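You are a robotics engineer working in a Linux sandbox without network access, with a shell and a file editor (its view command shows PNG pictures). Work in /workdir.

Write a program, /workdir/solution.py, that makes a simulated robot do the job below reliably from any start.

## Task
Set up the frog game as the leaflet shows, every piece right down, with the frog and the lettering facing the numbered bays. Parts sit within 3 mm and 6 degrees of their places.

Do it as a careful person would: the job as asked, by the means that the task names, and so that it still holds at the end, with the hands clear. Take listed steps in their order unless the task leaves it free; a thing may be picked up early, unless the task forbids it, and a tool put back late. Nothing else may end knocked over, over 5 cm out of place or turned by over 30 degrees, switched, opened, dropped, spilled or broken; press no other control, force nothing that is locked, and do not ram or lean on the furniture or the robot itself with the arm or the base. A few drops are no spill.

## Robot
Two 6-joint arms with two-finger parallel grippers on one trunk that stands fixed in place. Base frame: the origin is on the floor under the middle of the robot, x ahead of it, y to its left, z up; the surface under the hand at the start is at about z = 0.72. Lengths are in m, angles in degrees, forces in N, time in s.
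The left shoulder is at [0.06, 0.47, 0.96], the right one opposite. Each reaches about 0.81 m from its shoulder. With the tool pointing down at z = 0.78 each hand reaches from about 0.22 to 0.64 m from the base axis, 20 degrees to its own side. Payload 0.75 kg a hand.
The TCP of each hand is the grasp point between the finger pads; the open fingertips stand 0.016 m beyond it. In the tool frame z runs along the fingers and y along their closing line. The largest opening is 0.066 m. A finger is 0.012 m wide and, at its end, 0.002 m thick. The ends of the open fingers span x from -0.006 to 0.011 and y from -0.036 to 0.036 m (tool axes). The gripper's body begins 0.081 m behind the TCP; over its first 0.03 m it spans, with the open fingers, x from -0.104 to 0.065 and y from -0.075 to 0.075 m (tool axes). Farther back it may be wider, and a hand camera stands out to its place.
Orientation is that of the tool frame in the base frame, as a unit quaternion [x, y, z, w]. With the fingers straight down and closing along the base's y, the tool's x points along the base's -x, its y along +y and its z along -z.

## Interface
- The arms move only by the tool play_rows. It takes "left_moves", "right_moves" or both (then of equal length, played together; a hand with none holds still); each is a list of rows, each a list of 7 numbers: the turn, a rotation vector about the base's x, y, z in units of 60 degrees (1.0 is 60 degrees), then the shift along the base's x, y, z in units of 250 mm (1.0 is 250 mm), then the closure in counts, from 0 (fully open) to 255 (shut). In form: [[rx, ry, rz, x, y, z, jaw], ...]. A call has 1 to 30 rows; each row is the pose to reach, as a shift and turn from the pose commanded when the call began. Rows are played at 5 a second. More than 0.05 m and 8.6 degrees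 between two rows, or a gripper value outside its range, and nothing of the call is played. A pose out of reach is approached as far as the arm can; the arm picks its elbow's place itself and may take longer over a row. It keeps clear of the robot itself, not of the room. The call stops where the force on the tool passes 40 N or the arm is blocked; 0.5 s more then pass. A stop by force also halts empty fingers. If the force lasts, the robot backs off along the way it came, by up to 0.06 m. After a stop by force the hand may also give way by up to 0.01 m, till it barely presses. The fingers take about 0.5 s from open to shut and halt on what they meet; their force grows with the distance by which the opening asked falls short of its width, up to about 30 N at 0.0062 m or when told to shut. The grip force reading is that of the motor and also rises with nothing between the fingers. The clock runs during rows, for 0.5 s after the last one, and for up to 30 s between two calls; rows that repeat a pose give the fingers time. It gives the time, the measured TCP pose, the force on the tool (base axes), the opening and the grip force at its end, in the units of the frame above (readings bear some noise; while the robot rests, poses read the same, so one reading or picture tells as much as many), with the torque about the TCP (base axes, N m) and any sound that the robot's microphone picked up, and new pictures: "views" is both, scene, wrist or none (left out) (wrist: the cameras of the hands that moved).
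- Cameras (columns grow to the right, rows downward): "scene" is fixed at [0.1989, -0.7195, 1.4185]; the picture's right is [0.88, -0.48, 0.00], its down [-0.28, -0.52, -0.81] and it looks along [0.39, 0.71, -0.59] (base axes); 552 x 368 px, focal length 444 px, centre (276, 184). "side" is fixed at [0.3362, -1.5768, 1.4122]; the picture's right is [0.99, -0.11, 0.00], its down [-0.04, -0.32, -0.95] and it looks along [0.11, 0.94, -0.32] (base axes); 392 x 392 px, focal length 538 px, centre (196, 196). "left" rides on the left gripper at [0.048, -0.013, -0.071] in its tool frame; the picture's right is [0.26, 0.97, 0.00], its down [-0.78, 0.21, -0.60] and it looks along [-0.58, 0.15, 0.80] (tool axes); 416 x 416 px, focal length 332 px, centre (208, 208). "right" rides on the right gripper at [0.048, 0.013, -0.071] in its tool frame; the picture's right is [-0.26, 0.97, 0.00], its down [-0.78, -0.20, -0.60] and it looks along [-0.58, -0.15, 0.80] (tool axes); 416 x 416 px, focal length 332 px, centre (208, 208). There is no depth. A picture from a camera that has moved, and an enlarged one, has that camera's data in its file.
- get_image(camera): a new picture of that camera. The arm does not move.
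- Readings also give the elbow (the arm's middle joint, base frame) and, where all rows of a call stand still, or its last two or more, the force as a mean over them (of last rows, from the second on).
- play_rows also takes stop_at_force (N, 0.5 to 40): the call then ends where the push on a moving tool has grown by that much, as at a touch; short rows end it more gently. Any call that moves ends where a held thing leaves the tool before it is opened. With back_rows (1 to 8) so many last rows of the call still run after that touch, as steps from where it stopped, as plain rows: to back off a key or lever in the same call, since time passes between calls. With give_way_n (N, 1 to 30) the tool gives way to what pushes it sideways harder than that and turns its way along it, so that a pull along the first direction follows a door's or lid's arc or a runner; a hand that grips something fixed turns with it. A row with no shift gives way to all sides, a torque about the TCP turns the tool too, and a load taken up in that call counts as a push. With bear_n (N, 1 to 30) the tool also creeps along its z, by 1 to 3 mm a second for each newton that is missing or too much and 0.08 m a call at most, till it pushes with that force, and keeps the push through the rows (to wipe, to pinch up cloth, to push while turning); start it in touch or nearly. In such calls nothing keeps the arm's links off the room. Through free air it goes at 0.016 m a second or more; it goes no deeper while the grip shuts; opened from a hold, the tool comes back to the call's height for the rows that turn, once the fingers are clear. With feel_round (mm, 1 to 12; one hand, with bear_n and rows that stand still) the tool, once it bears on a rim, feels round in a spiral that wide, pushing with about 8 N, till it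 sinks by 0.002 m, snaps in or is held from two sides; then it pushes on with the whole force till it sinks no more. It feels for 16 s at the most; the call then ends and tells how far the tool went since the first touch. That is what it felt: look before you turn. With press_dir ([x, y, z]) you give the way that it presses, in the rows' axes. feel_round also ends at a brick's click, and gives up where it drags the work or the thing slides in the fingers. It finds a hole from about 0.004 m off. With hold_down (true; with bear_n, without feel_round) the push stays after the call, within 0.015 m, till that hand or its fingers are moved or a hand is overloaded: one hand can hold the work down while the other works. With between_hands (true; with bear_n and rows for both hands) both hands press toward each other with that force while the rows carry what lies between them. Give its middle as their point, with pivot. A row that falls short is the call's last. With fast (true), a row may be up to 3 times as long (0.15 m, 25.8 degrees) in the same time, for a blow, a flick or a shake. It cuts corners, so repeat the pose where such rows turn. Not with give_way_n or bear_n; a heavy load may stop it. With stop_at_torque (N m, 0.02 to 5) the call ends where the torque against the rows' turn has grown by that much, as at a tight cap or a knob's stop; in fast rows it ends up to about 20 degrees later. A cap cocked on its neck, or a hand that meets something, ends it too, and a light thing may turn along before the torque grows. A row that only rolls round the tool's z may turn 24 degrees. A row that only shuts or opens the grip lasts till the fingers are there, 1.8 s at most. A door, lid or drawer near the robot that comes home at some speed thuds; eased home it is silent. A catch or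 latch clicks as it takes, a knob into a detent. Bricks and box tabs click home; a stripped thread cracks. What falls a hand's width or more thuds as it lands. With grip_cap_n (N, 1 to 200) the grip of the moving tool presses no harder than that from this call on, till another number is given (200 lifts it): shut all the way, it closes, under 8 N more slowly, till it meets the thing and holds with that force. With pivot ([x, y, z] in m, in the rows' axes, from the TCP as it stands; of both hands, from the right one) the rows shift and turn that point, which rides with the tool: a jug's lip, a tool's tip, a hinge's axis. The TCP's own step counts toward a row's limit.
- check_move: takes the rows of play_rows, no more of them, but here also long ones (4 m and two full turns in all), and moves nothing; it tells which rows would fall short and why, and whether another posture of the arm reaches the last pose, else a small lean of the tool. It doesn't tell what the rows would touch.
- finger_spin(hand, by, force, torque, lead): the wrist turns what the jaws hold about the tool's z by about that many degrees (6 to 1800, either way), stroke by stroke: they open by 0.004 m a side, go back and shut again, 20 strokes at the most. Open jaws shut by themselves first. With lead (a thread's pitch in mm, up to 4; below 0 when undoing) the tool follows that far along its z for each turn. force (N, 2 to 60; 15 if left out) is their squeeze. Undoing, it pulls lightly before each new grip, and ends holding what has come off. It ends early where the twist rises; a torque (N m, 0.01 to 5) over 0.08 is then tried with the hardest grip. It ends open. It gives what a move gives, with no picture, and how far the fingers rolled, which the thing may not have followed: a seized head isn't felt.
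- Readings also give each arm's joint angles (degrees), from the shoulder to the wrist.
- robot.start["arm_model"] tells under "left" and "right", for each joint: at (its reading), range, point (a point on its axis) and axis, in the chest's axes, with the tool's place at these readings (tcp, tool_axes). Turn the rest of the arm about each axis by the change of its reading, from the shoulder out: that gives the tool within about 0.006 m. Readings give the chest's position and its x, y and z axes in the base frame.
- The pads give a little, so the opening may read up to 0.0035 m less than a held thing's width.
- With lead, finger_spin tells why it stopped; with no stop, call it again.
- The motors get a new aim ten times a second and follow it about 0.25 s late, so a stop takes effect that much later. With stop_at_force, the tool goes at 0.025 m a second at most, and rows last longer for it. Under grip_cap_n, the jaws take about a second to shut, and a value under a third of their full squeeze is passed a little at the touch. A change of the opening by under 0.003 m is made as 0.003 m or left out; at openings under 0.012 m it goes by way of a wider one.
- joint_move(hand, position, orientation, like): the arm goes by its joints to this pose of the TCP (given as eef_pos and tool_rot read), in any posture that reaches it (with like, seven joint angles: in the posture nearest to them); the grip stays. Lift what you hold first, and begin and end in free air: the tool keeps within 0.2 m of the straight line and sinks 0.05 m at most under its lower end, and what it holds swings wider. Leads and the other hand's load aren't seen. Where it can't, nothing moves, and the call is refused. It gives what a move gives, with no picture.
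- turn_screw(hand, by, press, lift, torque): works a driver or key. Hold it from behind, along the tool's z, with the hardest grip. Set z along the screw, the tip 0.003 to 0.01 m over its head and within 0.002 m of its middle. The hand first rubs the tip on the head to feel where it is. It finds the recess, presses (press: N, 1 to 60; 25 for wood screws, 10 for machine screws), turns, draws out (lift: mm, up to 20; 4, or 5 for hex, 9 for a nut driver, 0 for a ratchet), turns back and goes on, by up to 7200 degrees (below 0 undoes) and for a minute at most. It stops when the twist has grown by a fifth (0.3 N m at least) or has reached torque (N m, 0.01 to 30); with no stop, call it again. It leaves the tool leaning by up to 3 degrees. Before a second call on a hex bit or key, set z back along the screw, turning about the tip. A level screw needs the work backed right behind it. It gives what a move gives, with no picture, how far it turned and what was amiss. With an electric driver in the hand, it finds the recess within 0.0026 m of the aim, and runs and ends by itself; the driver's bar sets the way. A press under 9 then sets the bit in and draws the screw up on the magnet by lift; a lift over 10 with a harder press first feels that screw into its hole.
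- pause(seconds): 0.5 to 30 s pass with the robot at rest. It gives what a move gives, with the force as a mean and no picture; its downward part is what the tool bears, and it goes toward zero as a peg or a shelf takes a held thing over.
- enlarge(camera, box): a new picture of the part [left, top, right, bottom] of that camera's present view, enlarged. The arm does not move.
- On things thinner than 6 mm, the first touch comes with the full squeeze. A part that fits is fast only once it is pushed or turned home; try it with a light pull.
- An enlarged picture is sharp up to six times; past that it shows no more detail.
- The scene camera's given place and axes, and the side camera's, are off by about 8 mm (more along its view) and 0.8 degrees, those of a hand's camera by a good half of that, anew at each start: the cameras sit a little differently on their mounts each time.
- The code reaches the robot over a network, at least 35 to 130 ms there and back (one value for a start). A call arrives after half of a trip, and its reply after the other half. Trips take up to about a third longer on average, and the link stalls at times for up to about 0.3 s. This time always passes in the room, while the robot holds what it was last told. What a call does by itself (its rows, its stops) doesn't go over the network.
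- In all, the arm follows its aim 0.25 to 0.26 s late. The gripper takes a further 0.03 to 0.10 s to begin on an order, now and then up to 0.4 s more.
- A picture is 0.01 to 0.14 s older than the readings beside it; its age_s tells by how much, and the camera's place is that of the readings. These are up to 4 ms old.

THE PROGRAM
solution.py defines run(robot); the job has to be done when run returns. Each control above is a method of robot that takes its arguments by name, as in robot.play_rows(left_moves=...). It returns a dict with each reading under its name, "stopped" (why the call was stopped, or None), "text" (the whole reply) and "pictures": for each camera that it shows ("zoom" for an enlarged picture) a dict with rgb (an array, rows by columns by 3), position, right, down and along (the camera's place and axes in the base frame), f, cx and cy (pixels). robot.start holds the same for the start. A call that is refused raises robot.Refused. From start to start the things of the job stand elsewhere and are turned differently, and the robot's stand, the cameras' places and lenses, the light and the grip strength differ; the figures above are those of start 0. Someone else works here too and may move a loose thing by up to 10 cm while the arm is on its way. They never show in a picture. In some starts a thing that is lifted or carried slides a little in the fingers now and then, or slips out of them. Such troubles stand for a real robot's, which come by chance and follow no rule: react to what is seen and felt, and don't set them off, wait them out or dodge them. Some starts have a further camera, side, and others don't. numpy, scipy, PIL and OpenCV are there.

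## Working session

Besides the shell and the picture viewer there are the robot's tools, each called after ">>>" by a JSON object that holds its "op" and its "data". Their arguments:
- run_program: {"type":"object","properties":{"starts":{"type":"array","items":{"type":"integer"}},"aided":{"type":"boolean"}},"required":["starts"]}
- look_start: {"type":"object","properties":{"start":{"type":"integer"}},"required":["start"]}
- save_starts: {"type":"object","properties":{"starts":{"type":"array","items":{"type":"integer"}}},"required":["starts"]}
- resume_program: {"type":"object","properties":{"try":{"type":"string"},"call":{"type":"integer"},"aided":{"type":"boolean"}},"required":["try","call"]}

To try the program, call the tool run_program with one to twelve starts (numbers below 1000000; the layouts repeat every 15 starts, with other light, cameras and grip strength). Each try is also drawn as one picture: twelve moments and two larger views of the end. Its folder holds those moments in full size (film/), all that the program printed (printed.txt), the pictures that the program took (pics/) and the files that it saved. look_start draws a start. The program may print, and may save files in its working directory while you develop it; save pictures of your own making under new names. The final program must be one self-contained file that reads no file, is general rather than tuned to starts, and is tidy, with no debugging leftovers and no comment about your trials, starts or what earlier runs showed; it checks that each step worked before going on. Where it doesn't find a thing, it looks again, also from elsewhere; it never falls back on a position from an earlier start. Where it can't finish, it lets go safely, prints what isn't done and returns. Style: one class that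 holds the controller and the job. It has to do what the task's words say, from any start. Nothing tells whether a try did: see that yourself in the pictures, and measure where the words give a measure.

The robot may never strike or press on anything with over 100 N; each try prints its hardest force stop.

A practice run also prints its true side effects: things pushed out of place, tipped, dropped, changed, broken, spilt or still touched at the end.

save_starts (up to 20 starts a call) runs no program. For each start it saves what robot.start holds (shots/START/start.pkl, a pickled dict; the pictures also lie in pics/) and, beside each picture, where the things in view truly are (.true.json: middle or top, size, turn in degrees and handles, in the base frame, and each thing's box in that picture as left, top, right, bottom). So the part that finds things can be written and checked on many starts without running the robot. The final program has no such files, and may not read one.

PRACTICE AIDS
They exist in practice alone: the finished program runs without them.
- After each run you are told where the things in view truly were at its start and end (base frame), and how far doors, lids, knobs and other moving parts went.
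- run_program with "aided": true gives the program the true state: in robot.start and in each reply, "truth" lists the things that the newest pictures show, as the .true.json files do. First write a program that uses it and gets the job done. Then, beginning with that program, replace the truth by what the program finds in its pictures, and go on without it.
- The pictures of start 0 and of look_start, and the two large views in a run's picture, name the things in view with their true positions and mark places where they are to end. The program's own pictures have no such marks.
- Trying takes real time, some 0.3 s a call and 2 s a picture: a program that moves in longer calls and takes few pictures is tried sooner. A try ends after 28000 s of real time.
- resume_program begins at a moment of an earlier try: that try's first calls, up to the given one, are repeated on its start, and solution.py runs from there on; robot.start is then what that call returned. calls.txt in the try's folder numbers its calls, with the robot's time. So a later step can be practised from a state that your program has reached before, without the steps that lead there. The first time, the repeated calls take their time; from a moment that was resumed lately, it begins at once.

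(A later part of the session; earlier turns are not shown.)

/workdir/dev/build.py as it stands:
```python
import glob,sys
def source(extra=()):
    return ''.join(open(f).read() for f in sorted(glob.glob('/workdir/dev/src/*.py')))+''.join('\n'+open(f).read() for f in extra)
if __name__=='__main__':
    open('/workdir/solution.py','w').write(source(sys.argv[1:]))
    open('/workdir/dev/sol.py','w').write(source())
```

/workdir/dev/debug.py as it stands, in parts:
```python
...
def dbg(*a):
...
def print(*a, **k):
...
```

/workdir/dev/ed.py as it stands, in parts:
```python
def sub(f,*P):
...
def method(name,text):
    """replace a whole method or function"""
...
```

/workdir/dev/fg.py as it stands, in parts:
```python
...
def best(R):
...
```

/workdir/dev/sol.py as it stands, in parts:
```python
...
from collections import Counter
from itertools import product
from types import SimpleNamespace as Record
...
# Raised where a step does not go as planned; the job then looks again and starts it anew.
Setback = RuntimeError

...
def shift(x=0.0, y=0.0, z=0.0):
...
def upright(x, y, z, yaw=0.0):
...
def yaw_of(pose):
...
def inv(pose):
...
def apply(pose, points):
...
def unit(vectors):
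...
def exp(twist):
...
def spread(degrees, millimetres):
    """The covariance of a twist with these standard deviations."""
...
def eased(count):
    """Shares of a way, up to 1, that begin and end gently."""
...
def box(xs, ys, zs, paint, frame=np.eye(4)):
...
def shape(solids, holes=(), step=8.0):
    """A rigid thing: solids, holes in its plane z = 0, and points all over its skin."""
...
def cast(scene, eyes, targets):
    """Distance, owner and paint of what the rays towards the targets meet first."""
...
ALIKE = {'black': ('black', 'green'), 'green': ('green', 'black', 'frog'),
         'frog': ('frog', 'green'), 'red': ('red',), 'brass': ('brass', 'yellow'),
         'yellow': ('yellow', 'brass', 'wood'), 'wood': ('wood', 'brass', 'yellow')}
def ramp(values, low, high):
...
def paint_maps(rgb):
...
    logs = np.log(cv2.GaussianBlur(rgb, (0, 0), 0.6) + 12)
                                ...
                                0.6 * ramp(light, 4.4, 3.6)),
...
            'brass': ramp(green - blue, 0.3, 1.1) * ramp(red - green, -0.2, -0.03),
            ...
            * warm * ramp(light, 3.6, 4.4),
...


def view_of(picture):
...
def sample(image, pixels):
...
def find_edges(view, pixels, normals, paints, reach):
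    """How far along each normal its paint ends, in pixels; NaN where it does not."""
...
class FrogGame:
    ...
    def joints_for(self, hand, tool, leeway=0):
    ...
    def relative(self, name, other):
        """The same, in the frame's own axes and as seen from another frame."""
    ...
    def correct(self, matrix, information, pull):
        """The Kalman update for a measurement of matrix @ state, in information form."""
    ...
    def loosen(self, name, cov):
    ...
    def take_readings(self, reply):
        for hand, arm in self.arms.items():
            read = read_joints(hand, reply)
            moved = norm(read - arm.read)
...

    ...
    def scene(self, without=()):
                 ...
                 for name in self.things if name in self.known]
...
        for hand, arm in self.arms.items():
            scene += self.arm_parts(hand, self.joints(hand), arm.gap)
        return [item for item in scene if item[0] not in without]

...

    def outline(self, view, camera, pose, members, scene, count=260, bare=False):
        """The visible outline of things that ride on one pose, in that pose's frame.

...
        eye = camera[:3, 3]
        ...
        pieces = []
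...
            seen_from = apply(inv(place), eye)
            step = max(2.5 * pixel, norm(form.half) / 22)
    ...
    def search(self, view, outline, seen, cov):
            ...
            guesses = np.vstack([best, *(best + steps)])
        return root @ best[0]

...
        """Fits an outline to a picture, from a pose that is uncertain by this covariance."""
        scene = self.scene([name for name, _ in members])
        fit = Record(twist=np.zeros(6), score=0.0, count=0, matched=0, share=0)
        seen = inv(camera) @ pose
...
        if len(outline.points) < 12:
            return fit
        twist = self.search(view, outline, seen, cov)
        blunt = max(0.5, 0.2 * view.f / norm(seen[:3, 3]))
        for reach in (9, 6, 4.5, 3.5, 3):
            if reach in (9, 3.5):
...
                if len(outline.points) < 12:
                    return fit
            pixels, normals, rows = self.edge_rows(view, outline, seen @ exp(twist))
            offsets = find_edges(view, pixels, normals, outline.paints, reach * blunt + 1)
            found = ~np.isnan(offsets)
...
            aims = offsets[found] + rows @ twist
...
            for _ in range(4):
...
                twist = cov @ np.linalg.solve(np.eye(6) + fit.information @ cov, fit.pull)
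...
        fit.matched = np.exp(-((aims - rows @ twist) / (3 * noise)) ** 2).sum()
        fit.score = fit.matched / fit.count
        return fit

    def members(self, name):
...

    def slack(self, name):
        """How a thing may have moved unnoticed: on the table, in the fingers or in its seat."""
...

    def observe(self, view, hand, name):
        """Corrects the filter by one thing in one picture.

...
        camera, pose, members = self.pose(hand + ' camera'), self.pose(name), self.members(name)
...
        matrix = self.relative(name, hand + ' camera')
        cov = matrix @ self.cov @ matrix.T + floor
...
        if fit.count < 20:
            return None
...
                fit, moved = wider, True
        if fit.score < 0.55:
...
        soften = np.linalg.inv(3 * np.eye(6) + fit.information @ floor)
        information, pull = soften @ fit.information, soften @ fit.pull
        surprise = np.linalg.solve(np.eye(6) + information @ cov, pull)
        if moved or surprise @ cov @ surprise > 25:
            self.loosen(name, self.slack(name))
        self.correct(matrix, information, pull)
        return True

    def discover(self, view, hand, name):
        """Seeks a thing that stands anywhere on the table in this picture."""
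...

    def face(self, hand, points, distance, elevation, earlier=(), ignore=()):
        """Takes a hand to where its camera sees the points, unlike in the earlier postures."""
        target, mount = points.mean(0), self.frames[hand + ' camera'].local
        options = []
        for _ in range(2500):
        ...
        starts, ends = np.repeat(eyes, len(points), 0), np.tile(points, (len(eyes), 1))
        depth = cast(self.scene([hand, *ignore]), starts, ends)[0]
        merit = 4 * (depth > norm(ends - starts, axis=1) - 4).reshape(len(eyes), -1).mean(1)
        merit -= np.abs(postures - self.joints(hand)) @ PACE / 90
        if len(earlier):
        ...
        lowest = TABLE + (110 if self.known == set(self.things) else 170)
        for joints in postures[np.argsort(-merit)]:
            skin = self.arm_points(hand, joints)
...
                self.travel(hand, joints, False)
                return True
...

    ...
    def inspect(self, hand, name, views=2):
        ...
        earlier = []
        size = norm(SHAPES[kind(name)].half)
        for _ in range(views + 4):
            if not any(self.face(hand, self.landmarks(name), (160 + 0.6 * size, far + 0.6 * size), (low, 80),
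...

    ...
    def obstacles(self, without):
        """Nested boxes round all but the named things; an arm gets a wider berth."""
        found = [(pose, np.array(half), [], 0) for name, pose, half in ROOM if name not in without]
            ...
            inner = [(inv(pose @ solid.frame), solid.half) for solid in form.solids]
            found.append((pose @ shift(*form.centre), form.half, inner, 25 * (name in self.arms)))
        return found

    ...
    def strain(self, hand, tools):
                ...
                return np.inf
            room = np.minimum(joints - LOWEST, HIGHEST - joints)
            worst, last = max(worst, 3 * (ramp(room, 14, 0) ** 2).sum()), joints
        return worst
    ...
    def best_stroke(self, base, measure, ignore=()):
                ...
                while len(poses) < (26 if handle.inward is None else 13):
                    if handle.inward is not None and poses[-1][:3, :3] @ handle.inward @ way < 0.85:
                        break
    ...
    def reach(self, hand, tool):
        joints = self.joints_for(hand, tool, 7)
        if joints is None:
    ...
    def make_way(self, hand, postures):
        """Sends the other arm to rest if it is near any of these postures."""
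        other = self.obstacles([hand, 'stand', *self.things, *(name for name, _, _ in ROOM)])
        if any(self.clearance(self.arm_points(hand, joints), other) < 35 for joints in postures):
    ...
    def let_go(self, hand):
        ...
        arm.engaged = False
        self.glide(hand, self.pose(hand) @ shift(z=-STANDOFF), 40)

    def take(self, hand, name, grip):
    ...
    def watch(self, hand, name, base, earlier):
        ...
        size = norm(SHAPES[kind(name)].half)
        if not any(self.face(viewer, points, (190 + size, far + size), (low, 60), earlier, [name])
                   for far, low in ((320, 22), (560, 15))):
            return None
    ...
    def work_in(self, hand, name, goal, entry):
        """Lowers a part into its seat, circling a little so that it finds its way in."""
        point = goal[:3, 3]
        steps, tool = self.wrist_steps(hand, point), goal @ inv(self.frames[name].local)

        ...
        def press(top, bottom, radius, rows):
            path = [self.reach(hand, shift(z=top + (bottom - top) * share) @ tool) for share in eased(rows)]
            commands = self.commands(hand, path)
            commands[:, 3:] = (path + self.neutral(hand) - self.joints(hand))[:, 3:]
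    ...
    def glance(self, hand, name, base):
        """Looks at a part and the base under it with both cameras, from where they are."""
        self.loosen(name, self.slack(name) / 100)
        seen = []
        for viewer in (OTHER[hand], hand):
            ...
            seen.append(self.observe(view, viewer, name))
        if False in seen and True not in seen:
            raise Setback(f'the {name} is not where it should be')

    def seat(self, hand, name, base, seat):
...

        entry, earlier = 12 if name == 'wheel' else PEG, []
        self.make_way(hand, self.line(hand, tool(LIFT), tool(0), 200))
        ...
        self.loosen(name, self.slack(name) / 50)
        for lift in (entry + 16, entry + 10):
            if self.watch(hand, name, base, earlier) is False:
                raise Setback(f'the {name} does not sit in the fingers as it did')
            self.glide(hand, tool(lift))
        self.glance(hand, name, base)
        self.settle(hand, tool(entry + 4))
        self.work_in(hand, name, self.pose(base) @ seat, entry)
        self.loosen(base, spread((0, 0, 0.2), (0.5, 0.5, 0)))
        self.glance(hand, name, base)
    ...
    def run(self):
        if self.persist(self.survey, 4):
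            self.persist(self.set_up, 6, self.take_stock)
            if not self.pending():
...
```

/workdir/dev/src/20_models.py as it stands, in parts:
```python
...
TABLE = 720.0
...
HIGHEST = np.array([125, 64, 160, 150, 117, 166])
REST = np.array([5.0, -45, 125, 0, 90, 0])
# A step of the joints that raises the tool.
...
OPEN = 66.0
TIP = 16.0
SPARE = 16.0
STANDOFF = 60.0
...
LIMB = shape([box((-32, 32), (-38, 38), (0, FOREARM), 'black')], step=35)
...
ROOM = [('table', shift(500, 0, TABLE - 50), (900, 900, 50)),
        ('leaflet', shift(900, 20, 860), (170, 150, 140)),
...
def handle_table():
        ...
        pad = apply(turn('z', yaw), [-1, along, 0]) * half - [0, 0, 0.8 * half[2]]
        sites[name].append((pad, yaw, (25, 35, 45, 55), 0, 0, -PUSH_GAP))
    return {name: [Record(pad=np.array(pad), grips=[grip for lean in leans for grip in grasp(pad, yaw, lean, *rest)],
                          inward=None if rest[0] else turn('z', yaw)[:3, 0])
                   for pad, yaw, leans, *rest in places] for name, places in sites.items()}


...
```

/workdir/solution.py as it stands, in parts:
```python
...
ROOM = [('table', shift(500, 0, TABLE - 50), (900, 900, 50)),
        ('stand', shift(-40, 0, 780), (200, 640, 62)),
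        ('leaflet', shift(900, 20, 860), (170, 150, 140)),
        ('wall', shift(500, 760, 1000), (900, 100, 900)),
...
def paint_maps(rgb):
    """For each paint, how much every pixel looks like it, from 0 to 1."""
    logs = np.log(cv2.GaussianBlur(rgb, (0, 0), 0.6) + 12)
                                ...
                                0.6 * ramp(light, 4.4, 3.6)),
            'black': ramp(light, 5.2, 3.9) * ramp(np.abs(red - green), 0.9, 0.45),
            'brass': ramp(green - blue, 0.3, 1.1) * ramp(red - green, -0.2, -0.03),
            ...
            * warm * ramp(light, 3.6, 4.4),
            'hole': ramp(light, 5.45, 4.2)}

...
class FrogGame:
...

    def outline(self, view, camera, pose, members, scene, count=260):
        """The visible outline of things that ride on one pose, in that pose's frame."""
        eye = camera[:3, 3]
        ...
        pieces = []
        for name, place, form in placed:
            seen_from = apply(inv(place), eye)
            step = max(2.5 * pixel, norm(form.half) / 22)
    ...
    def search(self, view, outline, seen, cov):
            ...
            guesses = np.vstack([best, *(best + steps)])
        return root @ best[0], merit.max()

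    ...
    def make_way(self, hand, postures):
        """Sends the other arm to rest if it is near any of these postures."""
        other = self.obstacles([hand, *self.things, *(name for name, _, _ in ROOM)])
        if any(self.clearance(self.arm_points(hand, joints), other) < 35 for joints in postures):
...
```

```bash
cd /workdir && cat > tmp/e.py <<'E'
import sys;sys.path.insert(0,'dev')
from ed import *
sub('20',"        ('stand', shift(-40, 0, 780), (200, 640, 62)),\n","","ROOM = [","STAND = shape([box((-240, 160), (-640, 640), (TABLE, 842), 'black')], step=200)\nROOM = [")
sub('30',"        for hand, arm in self.arms.items():\n            scene +=","        scene.append(('stand', np.eye(4), STAND))\n        for hand, arm in self.arms.items():\n            scene +=")
sub('60',"other = self.obstacles([hand, *self.things,","other = self.obstacles([hand, 'stand', *self.things,")
sub('25',"'black': ramp(light, 5.2, 3.9) * ramp(np.abs(red - green), 0.9, 0.45),","'black': 1.3 * ramp(light, 5.2, 3.5) * ramp(light - logs.min(2), 1.2, 0.45),",
"'hole': ramp(light, 5.45, 4.2)}","'hole': 1.8 * ramp(light, 5.45, 3.2)}",
'"""For each paint, how much every pixel looks like it, from 0 to 1."""','"""For each paint, how much every pixel looks like it, from 0 to about 1."""')
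method('align','''
    def align(self, view, camera, pose, members, cov, bare=False):
        """Fits an outline to a picture, from a pose that is uncertain by this covariance."""
        scene = self.scene([name for name, _ in members])
        fit = Record(twist=np.zeros(6), score=0.0, count=0, matched=0, share=0)
        seen = inv(camera) @ pose
        outline = self.outline(view, camera, pose, members, scene, 130, bare)
        if len(outline.points) < 12:
            return fit
        twist = self.search(view, outline, seen, cov)
        blunt = max(0.5, 0.2 * view.f / norm(seen[:3, 3]))
        for reach in (9, 6, 4.5, 3.5, 3):
            if reach in (9, 3.5):
                outline = self.outline(view, camera, pose @ exp(twist), members, scene, 260, bare)
                if len(outline.points) < 12:
                    return fit
            pixels, normals, rows = self.edge_rows(view, outline, seen @ exp(twist))
            offsets = find_edges(view, pixels, normals, outline.paints, reach * blunt + 1)
            found = ~np.isnan(offsets)
            rows, paints = rows[found], outline.paints[found]
            aims = offsets[found] + rows @ twist
            noise = blunt * np.where(paints == 'wood', 2, 1)
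            for _ in range(4):
                # Blur and glare shift all the edges of one paint alike.
                scatter = np.diag(noise ** 2 + (3 * (aims - rows @ twist) / reach) ** 2)
                weighted = np.linalg.solve(scatter + (paints[:, None] == paints) * (0.4 * blunt) ** 2, rows).T
                fit.information, fit.pull = weighted @ rows, weighted @ aims
                twist = cov @ np.linalg.solve(np.eye(6) + fit.information @ cov, fit.pull)
        # Where it is dark on both sides, a missing edge says little.
        sides = pixels[:, None] + normals[:, None] * np.array([[-3], [3]])
        murky = (sample(view.paints['black'], sides).min(1) > 0.85) & ~found
        fit.twist, fit.count, fit.share = twist, len(found) - 0.8 * murky.sum(), outline.share * (1 - murky.mean())
        fit.matched = np.exp(-((aims - rows @ twist) / (3 * noise)) ** 2).sum()
        fit.score = fit.matched / fit.count
        return fit
''')
sub('40',"return root @ best[0], merit.max()","return root @ best[0]",
'''members, scene, count=260):
        """The visible outline of things that ride on one pose, in that pose's frame."""''','''members, scene, count=260, bare=False):
        """The visible outline of things that ride on one pose, in that pose's frame.

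        Bare, it is that of the first thing alone."""''',"for name, place, form in placed:\n            seen_from","for name, place, form in placed[:1] if bare else placed:\n            seen_from")
method('members','''
    def members(self, name):
        """A thing and its riders, with their poses in it."""
        return [(member, inv(self.pose(name)) @ self.pose(member)) for member in self.family(name)]
''')
method('observe','''
    def observe(self, view, hand, name):
        """Corrects the filter by one thing in one picture.

        Tells whether it is there, or None if the picture leaves that open."""
        camera, pose, members = self.pose(hand + ' camera'), self.pose(name), self.members(name)
        bare = name == 'case' or len(members) == 1
        floor = spread(6 / SHAPES[kind(name)].half.max(), 0.15) if bare else spread(0.4, 0.6)
        matrix = self.relative(name, hand + ' camera')
        cov = matrix @ self.cov @ matrix.T + floor
        fit, moved = self.align(view, camera, pose, members, 2 * cov, bare), False
        if fit.count < 20:
            return None
        if fit.score < 0.75:
            wider = self.align(view, camera, pose, members, cov + self.slack(name), bare)
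            if wider.score > max(fit.score + 0.18, 0.65) and wider.matched > fit.matched + 8:
                fit, moved = wider, True
        if fit.score < 0.55:
            return False if fit.score < 0.42 else None
        soften = np.linalg.inv(3 * np.eye(6) + fit.information @ floor)
        information, pull = soften @ fit.information, soften @ fit.pull
        surprise = np.linalg.solve(np.eye(6) + information @ cov, pull)
        if moved or surprise @ cov @ surprise > 25:
            self.loosen(name, self.slack(name))
        self.correct(matrix, information, pull)
        return True
''')
E
python3 tmp/e.py; export OMP_NUM_THREADS=1; time python3 dev/replay.py 021 | cut -c1-200;  SC=1 COLS=4 python3 dev/view.py 021_start132 33:post_1,case 47:case 50:case 66:post_2 && cp tmp/a.png tmp/b.png && SC=1 COLS=4 python3 dev/view.py 021_start134 43:post_1 44:post_1,case 46:post_1 48:post_1 && python3 -c "
import cv2,numpy as np
a,b=cv2.imread('tmp/b.png'),cv2.imread('tmp/a.png');w=min(a.shape[1],b.shape[1]);cv2.imwrite('tmp/a.png',cv2.resize(np.vstack([a[:,:w],b[:,:w]]),None,fx=.75,fy=.75,interpolation=3))"
```

```text
frog 6 mean [-0.13 -0.06  0.18] sd [0.42 0.46 0.42] max 0.9
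post 9 mean [0.44 0.14 0.63] sd [0.47 0.82 0.56] max 2.0
wheel 4 mean [0.12 0.36 0.32] sd [0.62 0.33 0.2 ] max 1.1
hoop 7 mean [-0.51  0.39  0.14] sd [0.65 0.56 0.79] max 1.2
back 3 mean [ 0.61  0.31 -0.19] sd [0.61 0.43 0.37] max 0.9
side 6 mean [ 0.05 -0.23  0.43] sd [0.27 0.45 0.29] max 0.9
33 post 1 None
33 case True
47 case True
50 case True
66 post 2 True
43 post 1 True
44 post 1 True
44 case True
46 post 1 True
48 post 1 None
real	0m16.014s
user	0m15.455s
sys	0m0.474s
```

View /workdir/tmp/a.png

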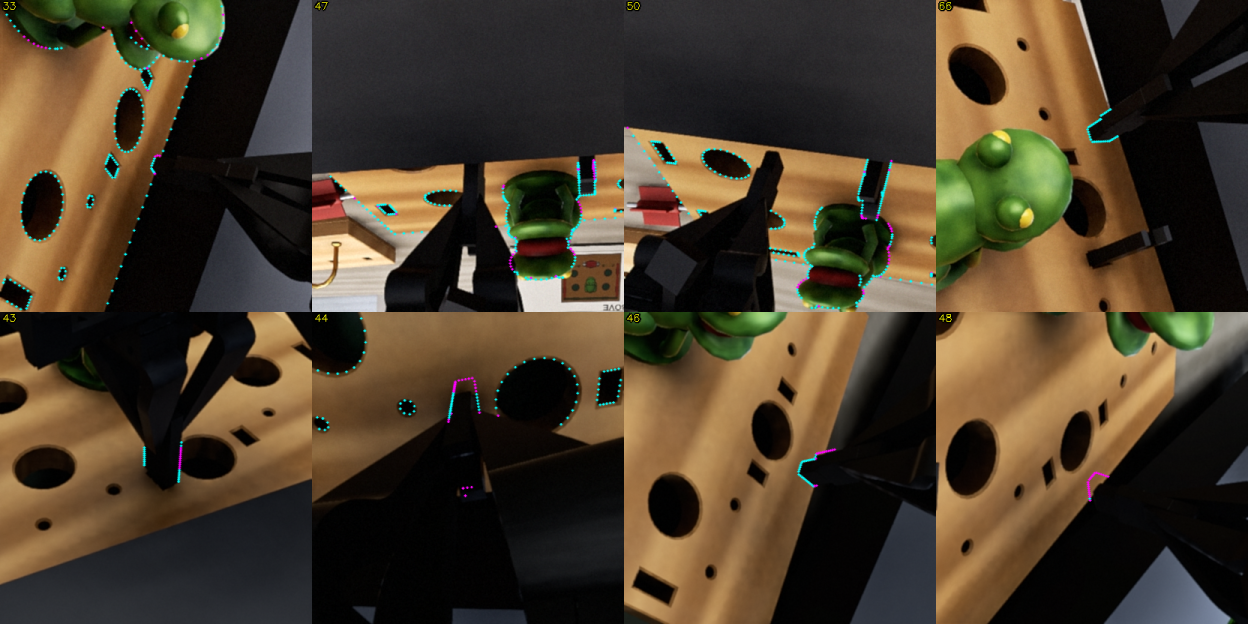

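```bash
cd /workdir && F() { sed -E 's/ +/ /g; s/RuntimeError//' | cut -c1-140; }; awk '/SEAT right frog/{f=1} f' runs/021_start125/dbg.txt | head -19 | grep -E "frog|settle|#2[0-2].*case" | F; python3 - <<'E'
import sys;sys.path.insert(0,'dev')
from tools import *
for v in views('021_start125'):
    if v['n'] in (18,20,21,22,23):print(v['n'],[(t['name'][:9],t['centre'],t['yaw'],t['tilt']) for t in v['truth'] if 'frog' in t['name']])
    if v['n']>23:break
E
awk '/WORKED side board 2/{f=1} f' runs/021_start127/dbg.txt | grep -E "SLID|SETB|REPLY|TRUEM" | F | head -16
```

```text
[44 123s] SEAT right frog case (360.2,23.6,782.0 y13.1)
[47 135s] obs #17 left frog True 0.82/81 0.80/81 [-1.6 1.6 -0.2 -0.8 0.6 -3. ] err [-3.8 -4.2 0.2] yaw -3.9 tilt 2 0.1s
[50 142s] obs #18 left frog True 0.70/62 0.71/61 [ 0.3 -2.9 2.1 2.3 0.9 0.2] err [-3.7 -5.4 0.2] yaw -3.4 tilt 3 0.1s
[52 144s] obs #19 left frog True 0.70/65 0.73/64 [ 1. -1.5 1.1 1.2 1.1 0.1] err [-4.2 -4.5 0.1] yaw -3.3 tilt 2 0.1s
[53 144s] obs #20 right case True 0.90/54 [-0.2 -0.1 -0. 0.6 0.6 -0. ] err [-4. -5. 0.] yaw -0.9 tilt 0 0.0s
[53 144s] obs #20 right frog False 0.51/77 0.55/83 [ 2.1 -1.6 3. 0.9 1.8 1.8] err [-4.4 -4.6 0. ] yaw -3.3 tilt 2 0.1s
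[56 151s] settle right [1.27 1.99 2.98] [-0.37 -0.07 0.25] [ 53. 42. 68. 19. 56. -58.]
[61 179s] WORKED frog None [ 1.47 0.13 -1.68 1.26 5.94 5.9 ] [-2.3 -3.1 15.4]
[62 179s] obs #21 left case True 0.92/157 [ 0. 0. 0. 0.7 0. -0.2] err [-3.3 -4.8 0. ] yaw -0.9 tilt 0 0.1s
[62 179s] obs #21 left frog True 0.58/72 0.49/68 [-5.5 -1.5 0.5 2. -1.8 1. ] err [-3. -3.5 0.3] yaw -1.6 tilt 7 0.1s
[63 179s] obs #22 right case True 0.92/37 [-0.2 0. -0.2 -0. -0.7 0.5] err [-3.4 -4.9 0.1] yaw -0.9 tilt 0 0.0s
18 [('frog game', [0.373, -0.011, 0.751], 14.0, 0), ('iron frog', [0.367, 0.024, 0.847], 17.0, 3)]
20 [('frog game', [0.373, -0.011, 0.751], 14.0, 0), ('iron frog', [0.366, 0.022, 0.836], 16.0, 2)]
21 [('frog game', [0.373, -0.011, 0.751], 14.0, 0), ('iron frog', [0.365, 0.027, 0.819], 14.0, 7)]
22 [('frog game', [0.373, -0.011, 0.751], 14.0, 0), ('iron frog', [0.365, 0.027, 0.819], 14.0, 7)]
23 [('frog game', [0.373, -0.011, 0.751], 14.0, 0), ('iron frog', [0.368, 0.028, 0.855], 14.0, 7)]
[398 975s] SLIDE left case case w 0 at [-153.52 -48. 4.2 ] (313.2,80.1,782.0 y-82.9) -> (355.3,0.8,782.0 y-84.1)
[415 1024s] TRUEMOVE case [310. 79. 751.] [327. -7. 751.] -76.0 0
[415 1024s] SLID (361.9,0.9,782.0 y-76.5)
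[447 1095s] SLIDE right case case w 0 at [153.52 -96. 4.2 ] (330.4,-6.2,782.0 y-76.4) -> (361.8,88.1,782.0 y-78.4)
[462 1135s] TRUEMOVE case [327. -7. 751.] [302. 75. 751.] -89.0 0
[512 1264s] SETBACK None [65.7, 0.0]
[559 1376s] SETBACK None [65.7, 0.0]
[608 1508s] SETBACK None [65.7, 0.0]
[656 1625s] SETBACK None [65.7, 0.0]
[658 1630s] SLIDE left case case w 0 at [-153.52 -96. 4.2 ] (306.0,76.3,782.0 y-88.4) -> (349.8,9.9,782.0 y-86.8)
[664 1650s] SETBACK None [0.0, 65.7]
[667 1658s] SLIDE left case case w 0 at [-153.52 -96. 4.2 ] (305.9,76.5,782.0 y-88.5) -> (349.6,10.0,782.0 y-86.9)
[676 1684s] REPLY play_rows None {'left hand out of reach, approached as far as the arm can': "row 3 (row 3: the arm would meet the robot's 
[677 1686s] SETBACK None [0.0, 65.7]
```

```bash
cd /workdir && cat > tmp/e.py <<'E'
import sys;sys.path.insert(0,'dev')
from ed import *
sub('20',"        sites[name].append((pad, yaw, (25, 35, 45, 55), 0, 0, -PUSH_GAP))\n","""        sites[name].append((pad, yaw, (25, 35, 45, 55), 0, 0, -PUSH_GAP))
    for (x, y, *size), yaw in product(SHAPES['case'].holes, range(0, 360, 30)):
        if size == [17]:
            sites['case'].append((apply(upright(x, y, -18, yaw), [8, 0, 0]), yaw, (10, 20, 30), 0, 0, -PUSH_GAP))
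""","TIP = 16.0","TIP = 16.0\nBERTH = {'left': 25, 'right': 25, 'stand': 12}")
sub('50',"@ way < 0.85","@ way < 0.94","25 * (name in self.arms)","BERTH.get(name, 0)","an arm gets a wider berth","the robot gets a wider berth",
"            room = np.minimum(joints - LOWEST, HIGHEST - joints)\n","            room = np.minimum(joints - LOWEST, HIGHEST - joints) * [1, 1, 0.7, 1, 1, 1]\n")
sub('45',"""        depth = cast(self.scene([hand, *ignore]), starts, ends)[0]
        merit = 4 * (depth > norm(ends - starts, axis=1) - 4).reshape(len(eyes), -1).mean(1)
""","""        depth, _, behind = cast(self.scene([hand, *ignore]), starts, ends)
        plain = (depth > norm(ends - starts, axis=1) - 4) & ~np.isin(behind, ALIKE.get(paint, ()))
        merit = 6 * plain.reshape(len(eyes), -1).mean(1)
""","earlier=(), ignore=()):","earlier=(), ignore=(), paint=None):",
'''unlike in the earlier postures."""''','''unlike in the earlier postures.

        It avoids a background that looks like their paint."""''',
"""        for joints in postures[np.argsort(-merit)]:
            skin = self.arm_points(hand, joints)
            if skin[:, 2].min() > lowest and self.clearance(skin, obstacles) > 35 and self.route(hand, joints, 30):
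""","""
        def roomy(joints):
            skin = self.arm_points(hand, joints)
            return skin[:, 2].min() > lowest and self.clearance(skin, obstacles) > 35

        for joints in islice(filter(roomy, postures[np.argsort(-merit)]), 12):
            if self.route(hand, joints, 30):
""")
sub('10',"import product","import islice, product")
sub('70',"(low, 60), earlier, [name])\n","(low, 60), earlier, [name], form.paint)\n","        size = norm(SHAPES[kind(name)].half)\n        if not any(self.face(viewer","        form = SHAPES[kind(name)]\n        size = norm(form.half)\n        if not any(self.face(viewer",
"""        self.glide(hand, self.pose(hand) @ shift(z=-STANDOFF), 40)
""","""        ways = [self.pose(hand) @ shift(z=-STANDOFF * share) for share in (1, 0.8, 0.6, 0.4)]
        self.glide(hand, next((tool for tool in ways if self.joints_for(hand, tool, LEEWAY) is not None), ways[-1]), 40)
""","""        for lift in (entry + 16, entry + 10):
            if self.watch(hand, name, base, earlier) is False:
                raise Setback(f'the {name} does not sit in the fingers as it did')
            self.glide(hand, tool(lift))
        self.glance(hand, name, base)
""","""        for _ in range(7):
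            seen = self.watch(hand, name, base, earlier)
            if seen is False:
                self.loosen(name, self.slack(name))
            if seen:
                self.glide(hand, tool(entry + (10 if sighted else 16)))
                if sighted and self.glance(hand, name, base) and self.doubt(name, base) < 1.1:
                    break
            sighted = sighted or seen
        else:
            raise Setback(f'cannot make out how the {name} sits in the fingers')
""","entry, earlier = 12 if name == 'wheel' else PEG, []","entry, earlier, sighted = 12 if name == 'wheel' else PEG, [], False",
"""        if False in seen and True not in seen:
            raise Setback(f'the {name} is not where it should be')
""","""        return True in seen or False not in seen

    def doubt(self, name, other):
        \"\"\"The standard deviation of a thing's place as seen from another, in its worst direction.\"\"\"
        matrix = self.relative(name, other)[3:]
        return np.sqrt(np.linalg.eigvalsh(matrix @ self.cov @ matrix.T)[-1])
""",'''with both cameras, from where they are."""''','''with both cameras, from where they are.

        Tells whether they agree with its being there."""''',
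"""        self.glance(hand, name, base)
        miss = (self.pose(name) - self.pose(base) @ seat)[:3, 3]
        if norm(miss[:2]) > 3.5 or miss[2] > entry / 3:
""","""        seen = self.glance(hand, name, base)
        miss = (self.pose(name) - self.pose(base) @ seat)[:3, 3]
        if not seen or norm(miss[:2]) > 3.5 or miss[2] > entry / 3:
""","""        self.glance(hand, name, base)
        if (self.frames[name].local - seat)[2, 3] > 2:""","""        if not self.glance(hand, name, base) or (self.frames[name].local - seat)[2, 3] > 2:""",
"""            path = [self.reach(hand, shift(z=top + (bottom - top) * share) @ tool) for share in eased(rows)]
""","""            drift = (self.pose(hand) - tool)[:2, 3]
            against[:] -= unit(drift) * np.clip(norm(drift) - 1, 0, 3)
            path = [self.reach(hand, shift(*against, top + (bottom - top) * share) @ tool) for share in eased(rows)]
""","        point = goal[:3, 3]\n        steps","        point, against = goal[:3, 3], np.zeros(2)\n        steps")
sub('60',"self.joints_for(hand, tool, 7)","self.joints_for(hand, tool, LEEWAY)")
sub('20',"REST = np","LEEWAY = 8.0\nREST = np")
sub('80',"self.persist(self.set_up, 6,","self.persist(self.set_up, 8,")
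E
python3 tmp/e.py; export OMP_NUM_THREADS=1; grep "DISCOVER" runs/021_start127/dbg.txt | sed -n '12,40p' | grep case | head -4 | cut -c1-120; python3 - <<'E'
import sys;sys.path.insert(0,'dev')
from tools import *
import re
N=[int(re.search('#(\d+)',l)[1]) for l in open('runs/021_start127/dbg.txt') if 'DISCOVER' in l and 'case False' in l][:7]
for v in views('021_start127'):
    if v['n'] in N:
        g=restore(v);r=g.discover(view_of(v['pic']),v['cam'],'case');print(v['n'],r,g.pose('case')[:2,3],yaw_of(g.pose('case')))
    if v['n']>N[-1]:break
E
grep "would meet" runs/021_start127/dbg.txt | cut -c100-330
```

```text
[427 1048s] DISCOVER #135 left case False 0.48/159 0.40/147 0.23/196 0.49/159 0.20/239 [-0.  -0.1  1.5  2.1 -2.5  0.3] e
[429 1052s] DISCOVER #136 left case False 0.54/260 0.54/260 0.54/260 0.54/260 0.50/164 [ 0.  -0.   1.5  2.8  1.7  0.4] e
[431 1058s] DISCOVER #137 left case False 0.09/260 0.09/260 0.07/260 0.08/260 0.08/260 [-0.  -0.1  3.1  0.9  2.3 -0.4] e
[433 1062s] DISCOVER #138 left case False 0.18/260 0.18/260 0.19/260 0.20/260 0.16/260 [-0.2 -0.   2.2  1.5  1.   1.7] e
131 True [330.05  -6.19] -76.46981512946944
132 True [330.11  -6.29] -76.42004165828978
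133 True [330.39  -6.85] -76.42756778981894
134 True [330.11  -6.53] -76.4734133765268
135 False [361.85   0.94] -76.49239614913111
136 True [330.2  -6.3] -76.47696442374766
137 False [361.85   0.94] -76.49239614913111
3 (row 3: the arm would meet the robot's body; short by 0.005 m and 0.0 degrees)"} [-4.8, 9.6, 5.4] [-1.8, 1.2, -0.7]<stdin>:4: SyntaxWarning: invalid escape sequence '\d'
```

```bash
cd /workdir && python3 dev/build.py dev/debug.py
```

```text
(no output)
```

>>> {"op": "run_program", "data": {"starts": [121,124,126,129,147,149,137], "aided": true}}

```text
start 121: the program ran to its end; ended at 1178 s after 488 calls; force stops 1, the hardest at 40 N; side effects: none; picture: runs/022_start121/film.png
truly, at the start (base frame, m): frog game case middle [0.47, -0.042, 0.751], turned 80.0 degrees; back board middle [0.716, 0.306, 0.795], turned -79.0 degrees; side board middle [0.662, 0.295, 0.778], turned -79.0 degrees; side board middle [0.608, 0.284, 0.778], turned -79.0 degrees; brass hoop middle [0.514, -0.284, 0.763], turned -100.0 degrees; mill post middle [0.597, -0.274, 0.758], turned -100.0 degrees; brass hoop middle [0.498, -0.373, 0.763], turned -100.0 degrees; mill post middle [0.589, -0.323, 0.758], turned -100.0 degrees; mill wheel middle [0.702, -0.284, 0.735], turned 16.0 degrees; iron frog middle [0.405, -0.281, 0.765], turned -14.0 degrees; fittings block middle [0.551, -0.337, 0.731], turned -100.0 degrees
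truly, at the end (base frame, m): frog game case middle [0.458, -0.046, 0.751], turned 93.0 degrees; back board middle [0.356, -0.052, 0.834], turned 93.0 degrees; side board middle [0.437, 0.078, 0.817], turned -177.0 degrees; side board middle [0.452, -0.171, 0.817], turned -177.0 degrees; brass hoop middle [0.524, -0.122, 0.802], turned -86.0 degrees; mill post middle [0.529, -0.073, 0.797], turned -87.0 degrees; brass hoop middle [0.515, 0.038, 0.802], turned -87.0 degrees; mill post middle [0.526, -0.011, 0.797], turned -87.0 degrees; mill wheel middle [0.527, -0.041, 0.816], turned 93.0 degrees; iron frog middle [0.425, -0.048, 0.812], turned 93.0 degrees
The game is set up.
calls 488 pics 147 cpu 45

start 124: the program ran to its end; ended at 2679 s after 1194 calls; force stops 0; side effects: none; picture: runs/022_start124/film.png
truly, at the start (base frame, m): frog game case middle [0.385, 0.062, 0.751], turned 177.0 degrees; back board middle [0.576, 0.388, 0.795], turned -97.0 degrees; side board middle [0.522, 0.395, 0.778], turned -97.0 degrees; side board middle [0.467, 0.402, 0.778], turned -97.0 degrees; brass hoop middle [0.449, -0.135, 0.763], turned -97.0 degrees; mill post middle [0.531, -0.121, 0.758], turned -97.0 degrees; brass hoop middle [0.437, -0.225, 0.763], turned -97.0 degrees; mill post middle [0.525, -0.171, 0.758], turned -97.0 degrees; mill wheel middle [0.647, -0.213, 0.735], turned 112.0 degrees; iron frog middle [0.57, -0.329, 0.765], turned -74.0 degrees; fittings block middle [0.487, -0.186, 0.731], turned -97.0 degrees
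truly, at the end (base frame, m): frog game case middle [0.344, 0.059, 0.751], turned -179.0 degrees; back board middle [0.346, -0.044, 0.834], turned -179.0 degrees; side board middle [0.219, 0.044, 0.817], turned -89.0 degrees; side board middle [0.469, 0.048, 0.817], turned -89.0 degrees; brass hoop middle [0.448, -0.136, 0.763], turned -98.0 degrees; mill post middle [0.374, 0.129, 0.797], turned 1.0 degrees; brass hoop middle [0.436, -0.225, 0.763], turned -98.0 degrees; mill post middle [0.312, 0.128, 0.797], turned 1.0 degrees; mill wheel middle [0.343, 0.128, 0.816], turned 1.0 degrees; iron frog middle [0.345, 0.025, 0.812], turned -179.0 degrees
Not done: hoop 1, hoop 2
calls 1194 pics 326 cpu 222

start 126: the program ran to its end; ended at 2 s after 1 calls; force stops 0; side effects: none; picture: runs/022_start126/film.png
truly, at the start (base frame, m): frog game case middle [0.474, 0.082, 0.751], turned -169.0 degrees; back board middle [0.724, 0.354, 0.795], turned -98.0 degrees; side board middle [0.67, 0.361, 0.778], turned -98.0 degrees; side board middle [0.615, 0.368, 0.778], turned -98.0 degrees; brass hoop middle [0.585, -0.232, 0.763], turned -85.0 degrees; mill post middle [0.663, -0.2, 0.758], turned -85.0 degrees; brass hoop middle [0.593, -0.321, 0.763], turned -85.0 degrees; mill post middle [0.667, -0.25, 0.758], turned -85.0 degrees; mill wheel middle [0.405, -0.141, 0.735], turned -91.0 degrees; iron frog middle [0.456, -0.292, 0.765], turned -48.0 degrees
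truly, at the end (base frame, m): frog game case middle [0.474, 0.082, 0.751], turned -169.0 degrees; back board middle [0.724, 0.354, 0.795], turned -98.0 degrees; side board middle [0.67, 0.361, 0.778], turned -98.0 degrees; side board middle [0.615, 0.368, 0.778], turned -98.0 degrees; brass hoop middle [0.585, -0.232, 0.763], turned -85.0 degrees; mill post middle [0.663, -0.2, 0.758], turned -85.0 degrees; brass hoop middle [0.593, -0.321, 0.763], turned -85.0 degrees; mill post middle [0.667, -0.25, 0.758], turned -85.0 degrees; mill wheel middle [0.405, -0.141, 0.735], turned -91.0 degrees; iron frog middle [0.456, -0.292, 0.765], turned -48.0 degrees
Setback: there is no clear way
Setback: there is no clear way
Setback: there is no clear way
Setback: there is no clear way
Setback: there is no clear way
Setback: there is no clear way
Setback: there is no clear way
Setback: there is no clear way
Not done: frog, post 1, post 2, wheel, hoop 1, hoop 2, back board, side board 1, side board 2
calls 1 pics 0 cpu 213

start 129: the program ran to its end; ended at 184 s after 10 calls; force stops 0; side effects: none; picture: runs/022_start129/film.png
truly, at the start (base frame, m): frog game case middle [0.556, 0.105, 0.751], turned 97.0 degrees; back board middle [0.647, 0.426, 0.795], turned -75.0 degrees; side board middle [0.594, 0.412, 0.778], turned -75.0 degrees; side board middle [0.541, 0.398, 0.778], turned -75.0 degrees; brass hoop middle [0.45, -0.118, 0.763], turned -97.0 degrees; mill post middle [0.532, -0.103, 0.758], turned -97.0 degrees; brass hoop middle [0.439, -0.207, 0.763], turned -97.0 degrees; mill post middle [0.526, -0.153, 0.758], turned -97.0 degrees; mill wheel middle [0.707, -0.224, 0.735], turned -169.0 degrees; iron frog middle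 [0.582, -0.34, 0.765], turned -101.0 degrees; fittings block middle [0.489, -0.168, 0.731], turned -97.0 degrees
truly, at the end (base frame, m): frog game case middle [0.556, 0.105, 0.751], turned 97.0 degrees; back board middle [0.647, 0.426, 0.795], turned -75.0 degrees; side board middle [0.594, 0.412, 0.778], turned -75.0 degrees; side board middle [0.541, 0.398, 0.778], turned -75.0 degrees; brass hoop middle [0.45, -0.118, 0.763], turned -97.0 degrees; mill post middle [0.532, -0.103, 0.758], turned -97.0 degrees; brass hoop middle [0.439, -0.207, 0.763], turned -97.0 degrees; mill post middle [0.526, -0.153, 0.758], turned -97.0 degrees; mill wheel middle [0.707, -0.224, 0.735], turned -169.0 degrees; iron frog middle [0.582, -0.34, 0.765], turned -101.0 degrees
Setback: there is no clear way
Setback: there is no clear way
Setback: there is no clear way
Setback: there is no clear way
Setback: there is no clear way
Setback: there is no clear way
Setback: there is no clear way
Setback: there is no clear way
Not done: frog, post 1, post 2, wheel, hoop 1, hoop 2, back board, side board 1, side board 2
calls 10 pics 0 cpu 188

start 147: the program ran to its end; ended at 225 s after 10 calls; force stops 0; side effects: none; picture: runs/022_start147/film.png
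truly, at the start (base frame, m): frog game case middle [0.38, 0.058, 0.751], turned -99.0 degrees; back board middle [0.574, 0.37, 0.795], turned -109.0 degrees; side board middle [0.522, 0.387, 0.778], turned -109.0 degrees; side board middle [0.469, 0.405, 0.778], turned -109.0 degrees; brass hoop middle [0.579, -0.245, 0.763], turned -82.0 degrees; mill post middle [0.655, -0.209, 0.758], turned -82.0 degrees; brass hoop middle [0.591, -0.334, 0.763], turned -82.0 degrees; mill post middle [0.662, -0.259, 0.758], turned -82.0 degrees; mill wheel middle [0.458, -0.198, 0.735], turned -78.0 degrees; iron frog middle [0.319, -0.173, 0.765], turned 168.0 degrees; board rack middle [0.522, 0.387, 0.731], turned -109.0 degrees
truly, at the end (base frame, m): frog game case middle [0.38, 0.058, 0.751], turned -99.0 degrees; back board middle [0.574, 0.37, 0.795], turned -109.0 degrees; side board middle [0.522, 0.387, 0.778], turned -109.0 degrees; side board middle [0.469, 0.405, 0.778], turned -109.0 degrees; brass hoop middle [0.579, -0.245, 0.763], turned -82.0 degrees; mill post middle [0.655, -0.209, 0.758], turned -82.0 degrees; brass hoop middle [0.591, -0.334, 0.763], turned -82.0 degrees; mill post middle [0.662, -0.259, 0.758], turned -82.0 degrees; mill wheel middle [0.458, -0.198, 0.735], turned -78.0 degrees; iron frog middle [0.319, -0.173, 0.765], turned 168.0 degrees
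Setback: there is no clear way
Setback: there is no clear way
Setback: there is no clear way
Setback: there is no clear way
Setback: there is no clear way
Setback: there is no clear way
Setback: there is no clear way
Setback: there is no clear way
Not done: frog, post 1, post 2, wheel, hoop 1, hoop 2, back board, side board 1, side board 2
calls 10 pics 0 cpu 231

start 149: the program ran to its end; ended at 1301 s after 560 calls; force stops 9, the hardest at 44 N; side effects: none; picture: runs/022_start149/film.png
truly, at the start (base frame, m): frog game case middle [0.508, 0.064, 0.751], turned -98.0 degrees; back board middle [0.483, 0.377, 0.795], turned -118.0 degrees; side board middle [0.434, 0.403, 0.778], turned -118.0 degrees; side board middle [0.386, 0.429, 0.778], turned -118.0 degrees; brass hoop middle [0.378, -0.167, 0.763], turned -95.0 degrees; mill post middle [0.46, -0.149, 0.758], turned -95.0 degrees; brass hoop middle [0.371, -0.257, 0.763], turned -95.0 degrees; mill post middle [0.456, -0.199, 0.758], turned -95.0 degrees; mill wheel middle [0.559, -0.203, 0.735], turned -158.0 degrees; iron frog middle [0.564, -0.374, 0.765], turned 172.0 degrees; fittings block middle [0.419, -0.216, 0.731], turned -95.0 degrees; board rack middle [0.434, 0.403, 0.731], turned -118.0 degrees
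truly, at the end (base frame, m): frog game case middle [0.508, 0.025, 0.751], turned -90.0 degrees; back board middle [0.61, 0.025, 0.834], turned -90.0 degrees; side board middle [0.52, -0.1, 0.817], turned 0.0 degrees; side board middle [0.521, 0.15, 0.817], turned 0.0 degrees; brass hoop middle [0.445, 0.105, 0.802], turned -90.0 degrees; mill post middle [0.437, 0.056, 0.797], turned -90.0 degrees; brass hoop middle [0.445, -0.055, 0.802], turned -90.0 degrees; mill post middle [0.437, -0.006, 0.797], turned 90.0 degrees; mill wheel middle [0.437, 0.026, 0.816], turned -90.0 degrees; iron frog middle [0.541, 0.025, 0.812], turned -90.0 degrees; board rack middle [0.434, 0.403, 0.731], turned -118.0 degrees
Setback: the side board 1 is not right down
The game is set up.
calls 560 pics 167 cpu 54

start 137: the program ran to its end; ended at 1329 s after 547 calls; force stops 8, the hardest at 45 N; side effects: none; picture: runs/022_start137/film.png
truly, at the start (base frame, m): frog game case middle [0.536, -0.022, 0.751], turned -91.0 degrees; back board middle [0.594, 0.265, 0.795], turned -106.0 degrees; side board middle [0.542, 0.28, 0.778], turned -106.0 degrees; side board middle [0.489, 0.295, 0.778], turned -106.0 degrees; brass hoop middle [0.386, -0.232, 0.763], turned -92.0 degrees; mill post middle [0.467, -0.21, 0.758], turned -92.0 degrees; brass hoop middle [0.383, -0.322, 0.763], turned -92.0 degrees; mill post middle [0.465, -0.26, 0.758], turned -92.0 degrees; mill wheel middle [0.735, -0.305, 0.735], turned 77.0 degrees; iron frog middle [0.566, -0.394, 0.765], turned -89.0 degrees; fittings block middle [0.43, -0.279, 0.731], turned -92.0 degrees; board rack middle [0.542, 0.28, 0.731], turned -106.0 degrees
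truly, at the end (base frame, m): frog game case middle [0.514, -0.011, 0.751], turned -102.0 degrees; back board middle [0.614, -0.033, 0.834], turned -102.0 degrees; side board middle [0.5, -0.135, 0.817], turned -12.0 degrees; side board middle [0.553, 0.108, 0.817], turned -12.0 degrees; brass hoop middle [0.47, 0.08, 0.802], turned -102.0 degrees; mill post middle [0.452, 0.034, 0.797], turned 77.0 degrees; brass hoop middle [0.436, -0.075, 0.802], turned -102.0 degrees; mill post middle [0.438, -0.026, 0.797], turned 78.0 degrees; mill wheel middle [0.445, 0.005, 0.816], turned 77.0 degrees; iron frog middle [0.547, -0.018, 0.812], turned -102.0 degrees; fittings block middle [0.428, -0.279, 0.731], turned -92.0 degrees
The game is set up.
calls 547 pics 156 cpu 61
```

```bash
cd /workdir && F() { sed -E 's/ +/ /g; s/RuntimeError//; s/\(the readings.*\{\}//; s/the force on the tool passed its limit//; s/([0-9])\.[0-9]+/\1/g' | cut -c1-150; }; for s in 126 129 147; do grep -m1 SETBACK runs/022_start$s/dbg.txt | F; head -c 420 runs/022_start$s/calls.txt | head -2; echo; done; echo == 124;  grep -E "SLID" runs/022_start124/dbg.txt | head -10 | F; echo == 149; grep -E "SLID|REPLY|SETB|WORKED side" runs/022_start149/dbg.txt | F | head -24
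```

```text
[1 2s] SETBACK there is no clear way [65, 65] survey>withdraw>travel
1 1.9 s joint_move

[3 6s] SETBACK there is no clear way [66, 66] survey>withdraw>travel
1 1.2 s joint_move
2 5.0 s play_rows

[3 6s] SETBACK there is no clear way [66, 66] survey>withdraw>travel
1 1.4 s joint_move
2 5.2 s play_rows

== 124
[36 98s] SLIDE left case case w 0 at [ 82 -23 13] (381,64,782 y177) -> (334,56,782 y-178)
[50 135s] SLID (360,61,782 y179)
[87 226s] SLIDE left case case w 0 at [ 82 -23 13] (361,62,782 y179) -> (336,51,782 y-177)
[101 262s] SLID (347,53,782 y-177)
[103 265s] SLIDE right case case w 0 at [74 45. 13] (347,53,782 y-177) -> (330,55,782 y-179)
[118 303s] SLID (347,53,782 y-177)
[121 308s] SLIDE right case case w 0 at [74 45. 13] (347,53,782 y-177) -> (330,55,782 y-179)
[135 339s] SLID (347,53,782 y-177)
[138 344s] SLIDE left case case w 0 at [74 45. 13] (347,53,782 y-177) -> (330,55,782 y-179)
[152 381s] SLID (342,55,782 y-178)
== 149
[39 109s] SLIDE left case case w 39 at [-77 10 2 ] (509,64,782 y-97) -> (352,62,782 y-73)
[54 148s] SLID (366,66,782 y-67)
[56 152s] SLIDE right case case w 46 at [117. -25. 3.] (366,66,782 y-67) -> (353,46,782 y-71)
[71 188s] SLID (351,46,782 y-71)
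[338 839s] WORKED side board 1 None [-0 0 -0 -0 -0 0] [-2 3 6]
[345 846s] SETBACK the side board 1 is not right down [25, 65] set_up>advance>seat
[373 911s] WORKED side board 1 None [ 0 0 0 -0 0 0] [-1 1 9]
[383 922s] SLIDE right case case w 0 at [153 -48. 4 ] (351,45,782 y-71) -> (328,121,782 y-80)
[397 958s] SLID (321,124,782 y-83)
[424 1035s] WORKED side board 2 None [ 0 0 0 -0 0 0] [ 2 -2 6]
[434 1046s] SLIDE left case case w 0 at [-153 -48. 4 ] (321,124,782 y-83) -> (352,41,782 y-80)
[449 1087s] SLID (332,39,782 y-74)
[452 1091s] SLIDE left case case w 0 at [-72. 47 13] (332,39,782 y-74) -> (431,50,782 y-89)
[461 1114s] REPLY play_rows stopped in row 9 (left hand):  at 42 N (the readings are from after the stop); the commanded pose is now the measured one 
[462 1116s] REPLY play_rows stopped in row 5 (left hand):  at 40 N (the readings are from after the stop); the commanded pose is now the measured one 
[466 1122s] SLID (347,31,782 y-77)
[470 1127s] SLIDE left case case w 0 at [-72. 47 13] (347,31,782 y-77) -> (447,72,782 y-90)
[479 1146s] REPLY play_rows stopped in row 11 (left hand):  at 44 N (the readings are from after the stop); the commanded pose is now the measured one
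[480 1148s] REPLY play_rows stopped in row 5 (left hand):  at 40 N (the readings are from after the stop); the commanded pose is now the measured one 
[484 1154s] SLID (363,29,782 y-81)
[488 1160s] SLIDE left case case w 0 at [-72. 47 13] (363,29,782 y-81) -> (464,70,782 y-92)
[497 1178s] REPLY play_rows stopped in row 10 (left hand):  at 40 N (the readings are from after the stop); the commanded pose is now the measured one
[498 1180s] REPLY play_rows stopped in row 5 (left hand):  at 40 N (the readings are from after the stop); the commanded pose is now the measured one 
[502 1186s] SLID (378,26,782 y-85)
```

>>> {"op": "save_starts", "data": {"starts": [126,129,147]}}

```text
shots/126: start.pkl, pics/000_scene.true.json, pics/000_right.true.json, pics/000_left.true.json, pics/000_side.true.json
shots/129: start.pkl, pics/000_scene.true.json, pics/000_right.true.json, pics/000_left.true.json, pics/000_side.true.json
shots/147: start.pkl, pics/000_scene.true.json, pics/000_right.true.json, pics/000_left.true.json, pics/000_side.true.json
```

```bash
cd /workdir && for s in 149 137 121; do echo == $s; grep -E "SLIDE|settle|REPLY" runs/022_start$s/dbg.txt | grep -B2 REPLY | sed -E 's/ +/ /g; s/stopped in (row [0-9]+).*\{\}/\1/; s/([0-9])\.[0-9]*/\1/g; s/settle [a-z]+ \[[^]]*\] \[[^]]*\]/q/; s/^\[[^]]*\] //; s/REPLY play_rows//; s/case case//' | tr '\n' ' ' | sed 's/SLIDE/\n/g' | cut -c1-190; echo; done;  grep -m1 REPLY runs/022_start149/dbg.txt | cut -c150-400
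```

```text
== 149

 left  w 0 at [-72 47 13] (332,39,782 y-74) -> (431,50,782 y-89) q [ 54 33 96 -12 48 77]  stopped in row 9 (left hand): the force on the tool passed its limit at 42 N (the readings are from 
 left  w 0 at [-72 47 13] (347,31,782 y-77) -> (447,72,782 y-90) q [ 52 36 91 -11 50 71]  stopped in row 11 (left hand): the force on the tool passed its limit at 44 N (the readings are from
 left  w 0 at [-72 47 13] (363,29,782 y-81) -> (464,70,782 y-92) q [ 50 38 87 -11 51 65]  stopped in row 10 (left hand): the force on the tool passed its limit at 40 N (the readings are from
 left  w 0 at [-72 47 13] (378,25,782 y-85) -> (472,63,782 y-95) q [ 49 40 82 -10 52 60]  stopped in row 9 (left hand): the force on the tool passed its limit at 40 N (the readings are from 
 left  w 0 at [-72 47 13] (389,22,781 y-87) -> (467,53,781 y-95) q [48 43 78 -9 54 55]  stopped in row 9 (left hand): the force on the tool passed its limit at 40 N (the readings are from af

== 137

 right  w 0 at [72 47 13] (310,63,781 y-94) -> (404,25,781 y-84) q [ 61 47 69 -11 60 70]  stopped in row 14 (right hand): the force on the tool passed its limit at 40 N (the readings are fro
 left  w 0 at [-80 -22 13] (345,60,781 y-86) -> (440,26,781 y-101) q [ 56 26 108 -13 41 69]  stopped in row 8 (left hand): the force on the tool passed its limit at 45 N (the readings are fr
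 left  w 0 at [-80 -22 13] (359,49,781 y-88) -> (453,16,781 y-103) q [ 55 29 103 -12 43 -114]  stopped in row 7 (left hand): the force on the tool passed its limit at 40 N (the readings are 
 left  w 0 at [-80 -22 13] (380,33,781 y-93) -> (473,2,781 y-109) q [ 53 33 96 -11 45 56]  stopped in row 8 (left hand): the force on the tool passed its limit at 40 N (the readings are from
 right  w 0 at [ 80 -22 13] (397,18,782 y-98) -> (474,-3,782 y-84) q [ 57 41 80 -12 55 -108]  stopped in row 10 (right hand): the force on the tool passed its limit at 40 N (the readings are

== 121

 right  w 0 at [-81 -27 13] (374,36,782 y97) -> (467,-30,782 y105) q [ 55 51 61 -11 66 -99]  stopped in row 13 (right hand): the force on the tool passed its limit at 40 N (the readings are 

commanded pose is now the measured one {'stopped in row 9 (left hand)': 'the force on the tool passed its limit at 42 N (the readings are from after the stop); the commanded pose is now the measured one'} [1.8, -2.0, -0.3] [-0.6, 0.6, -0.2]
```

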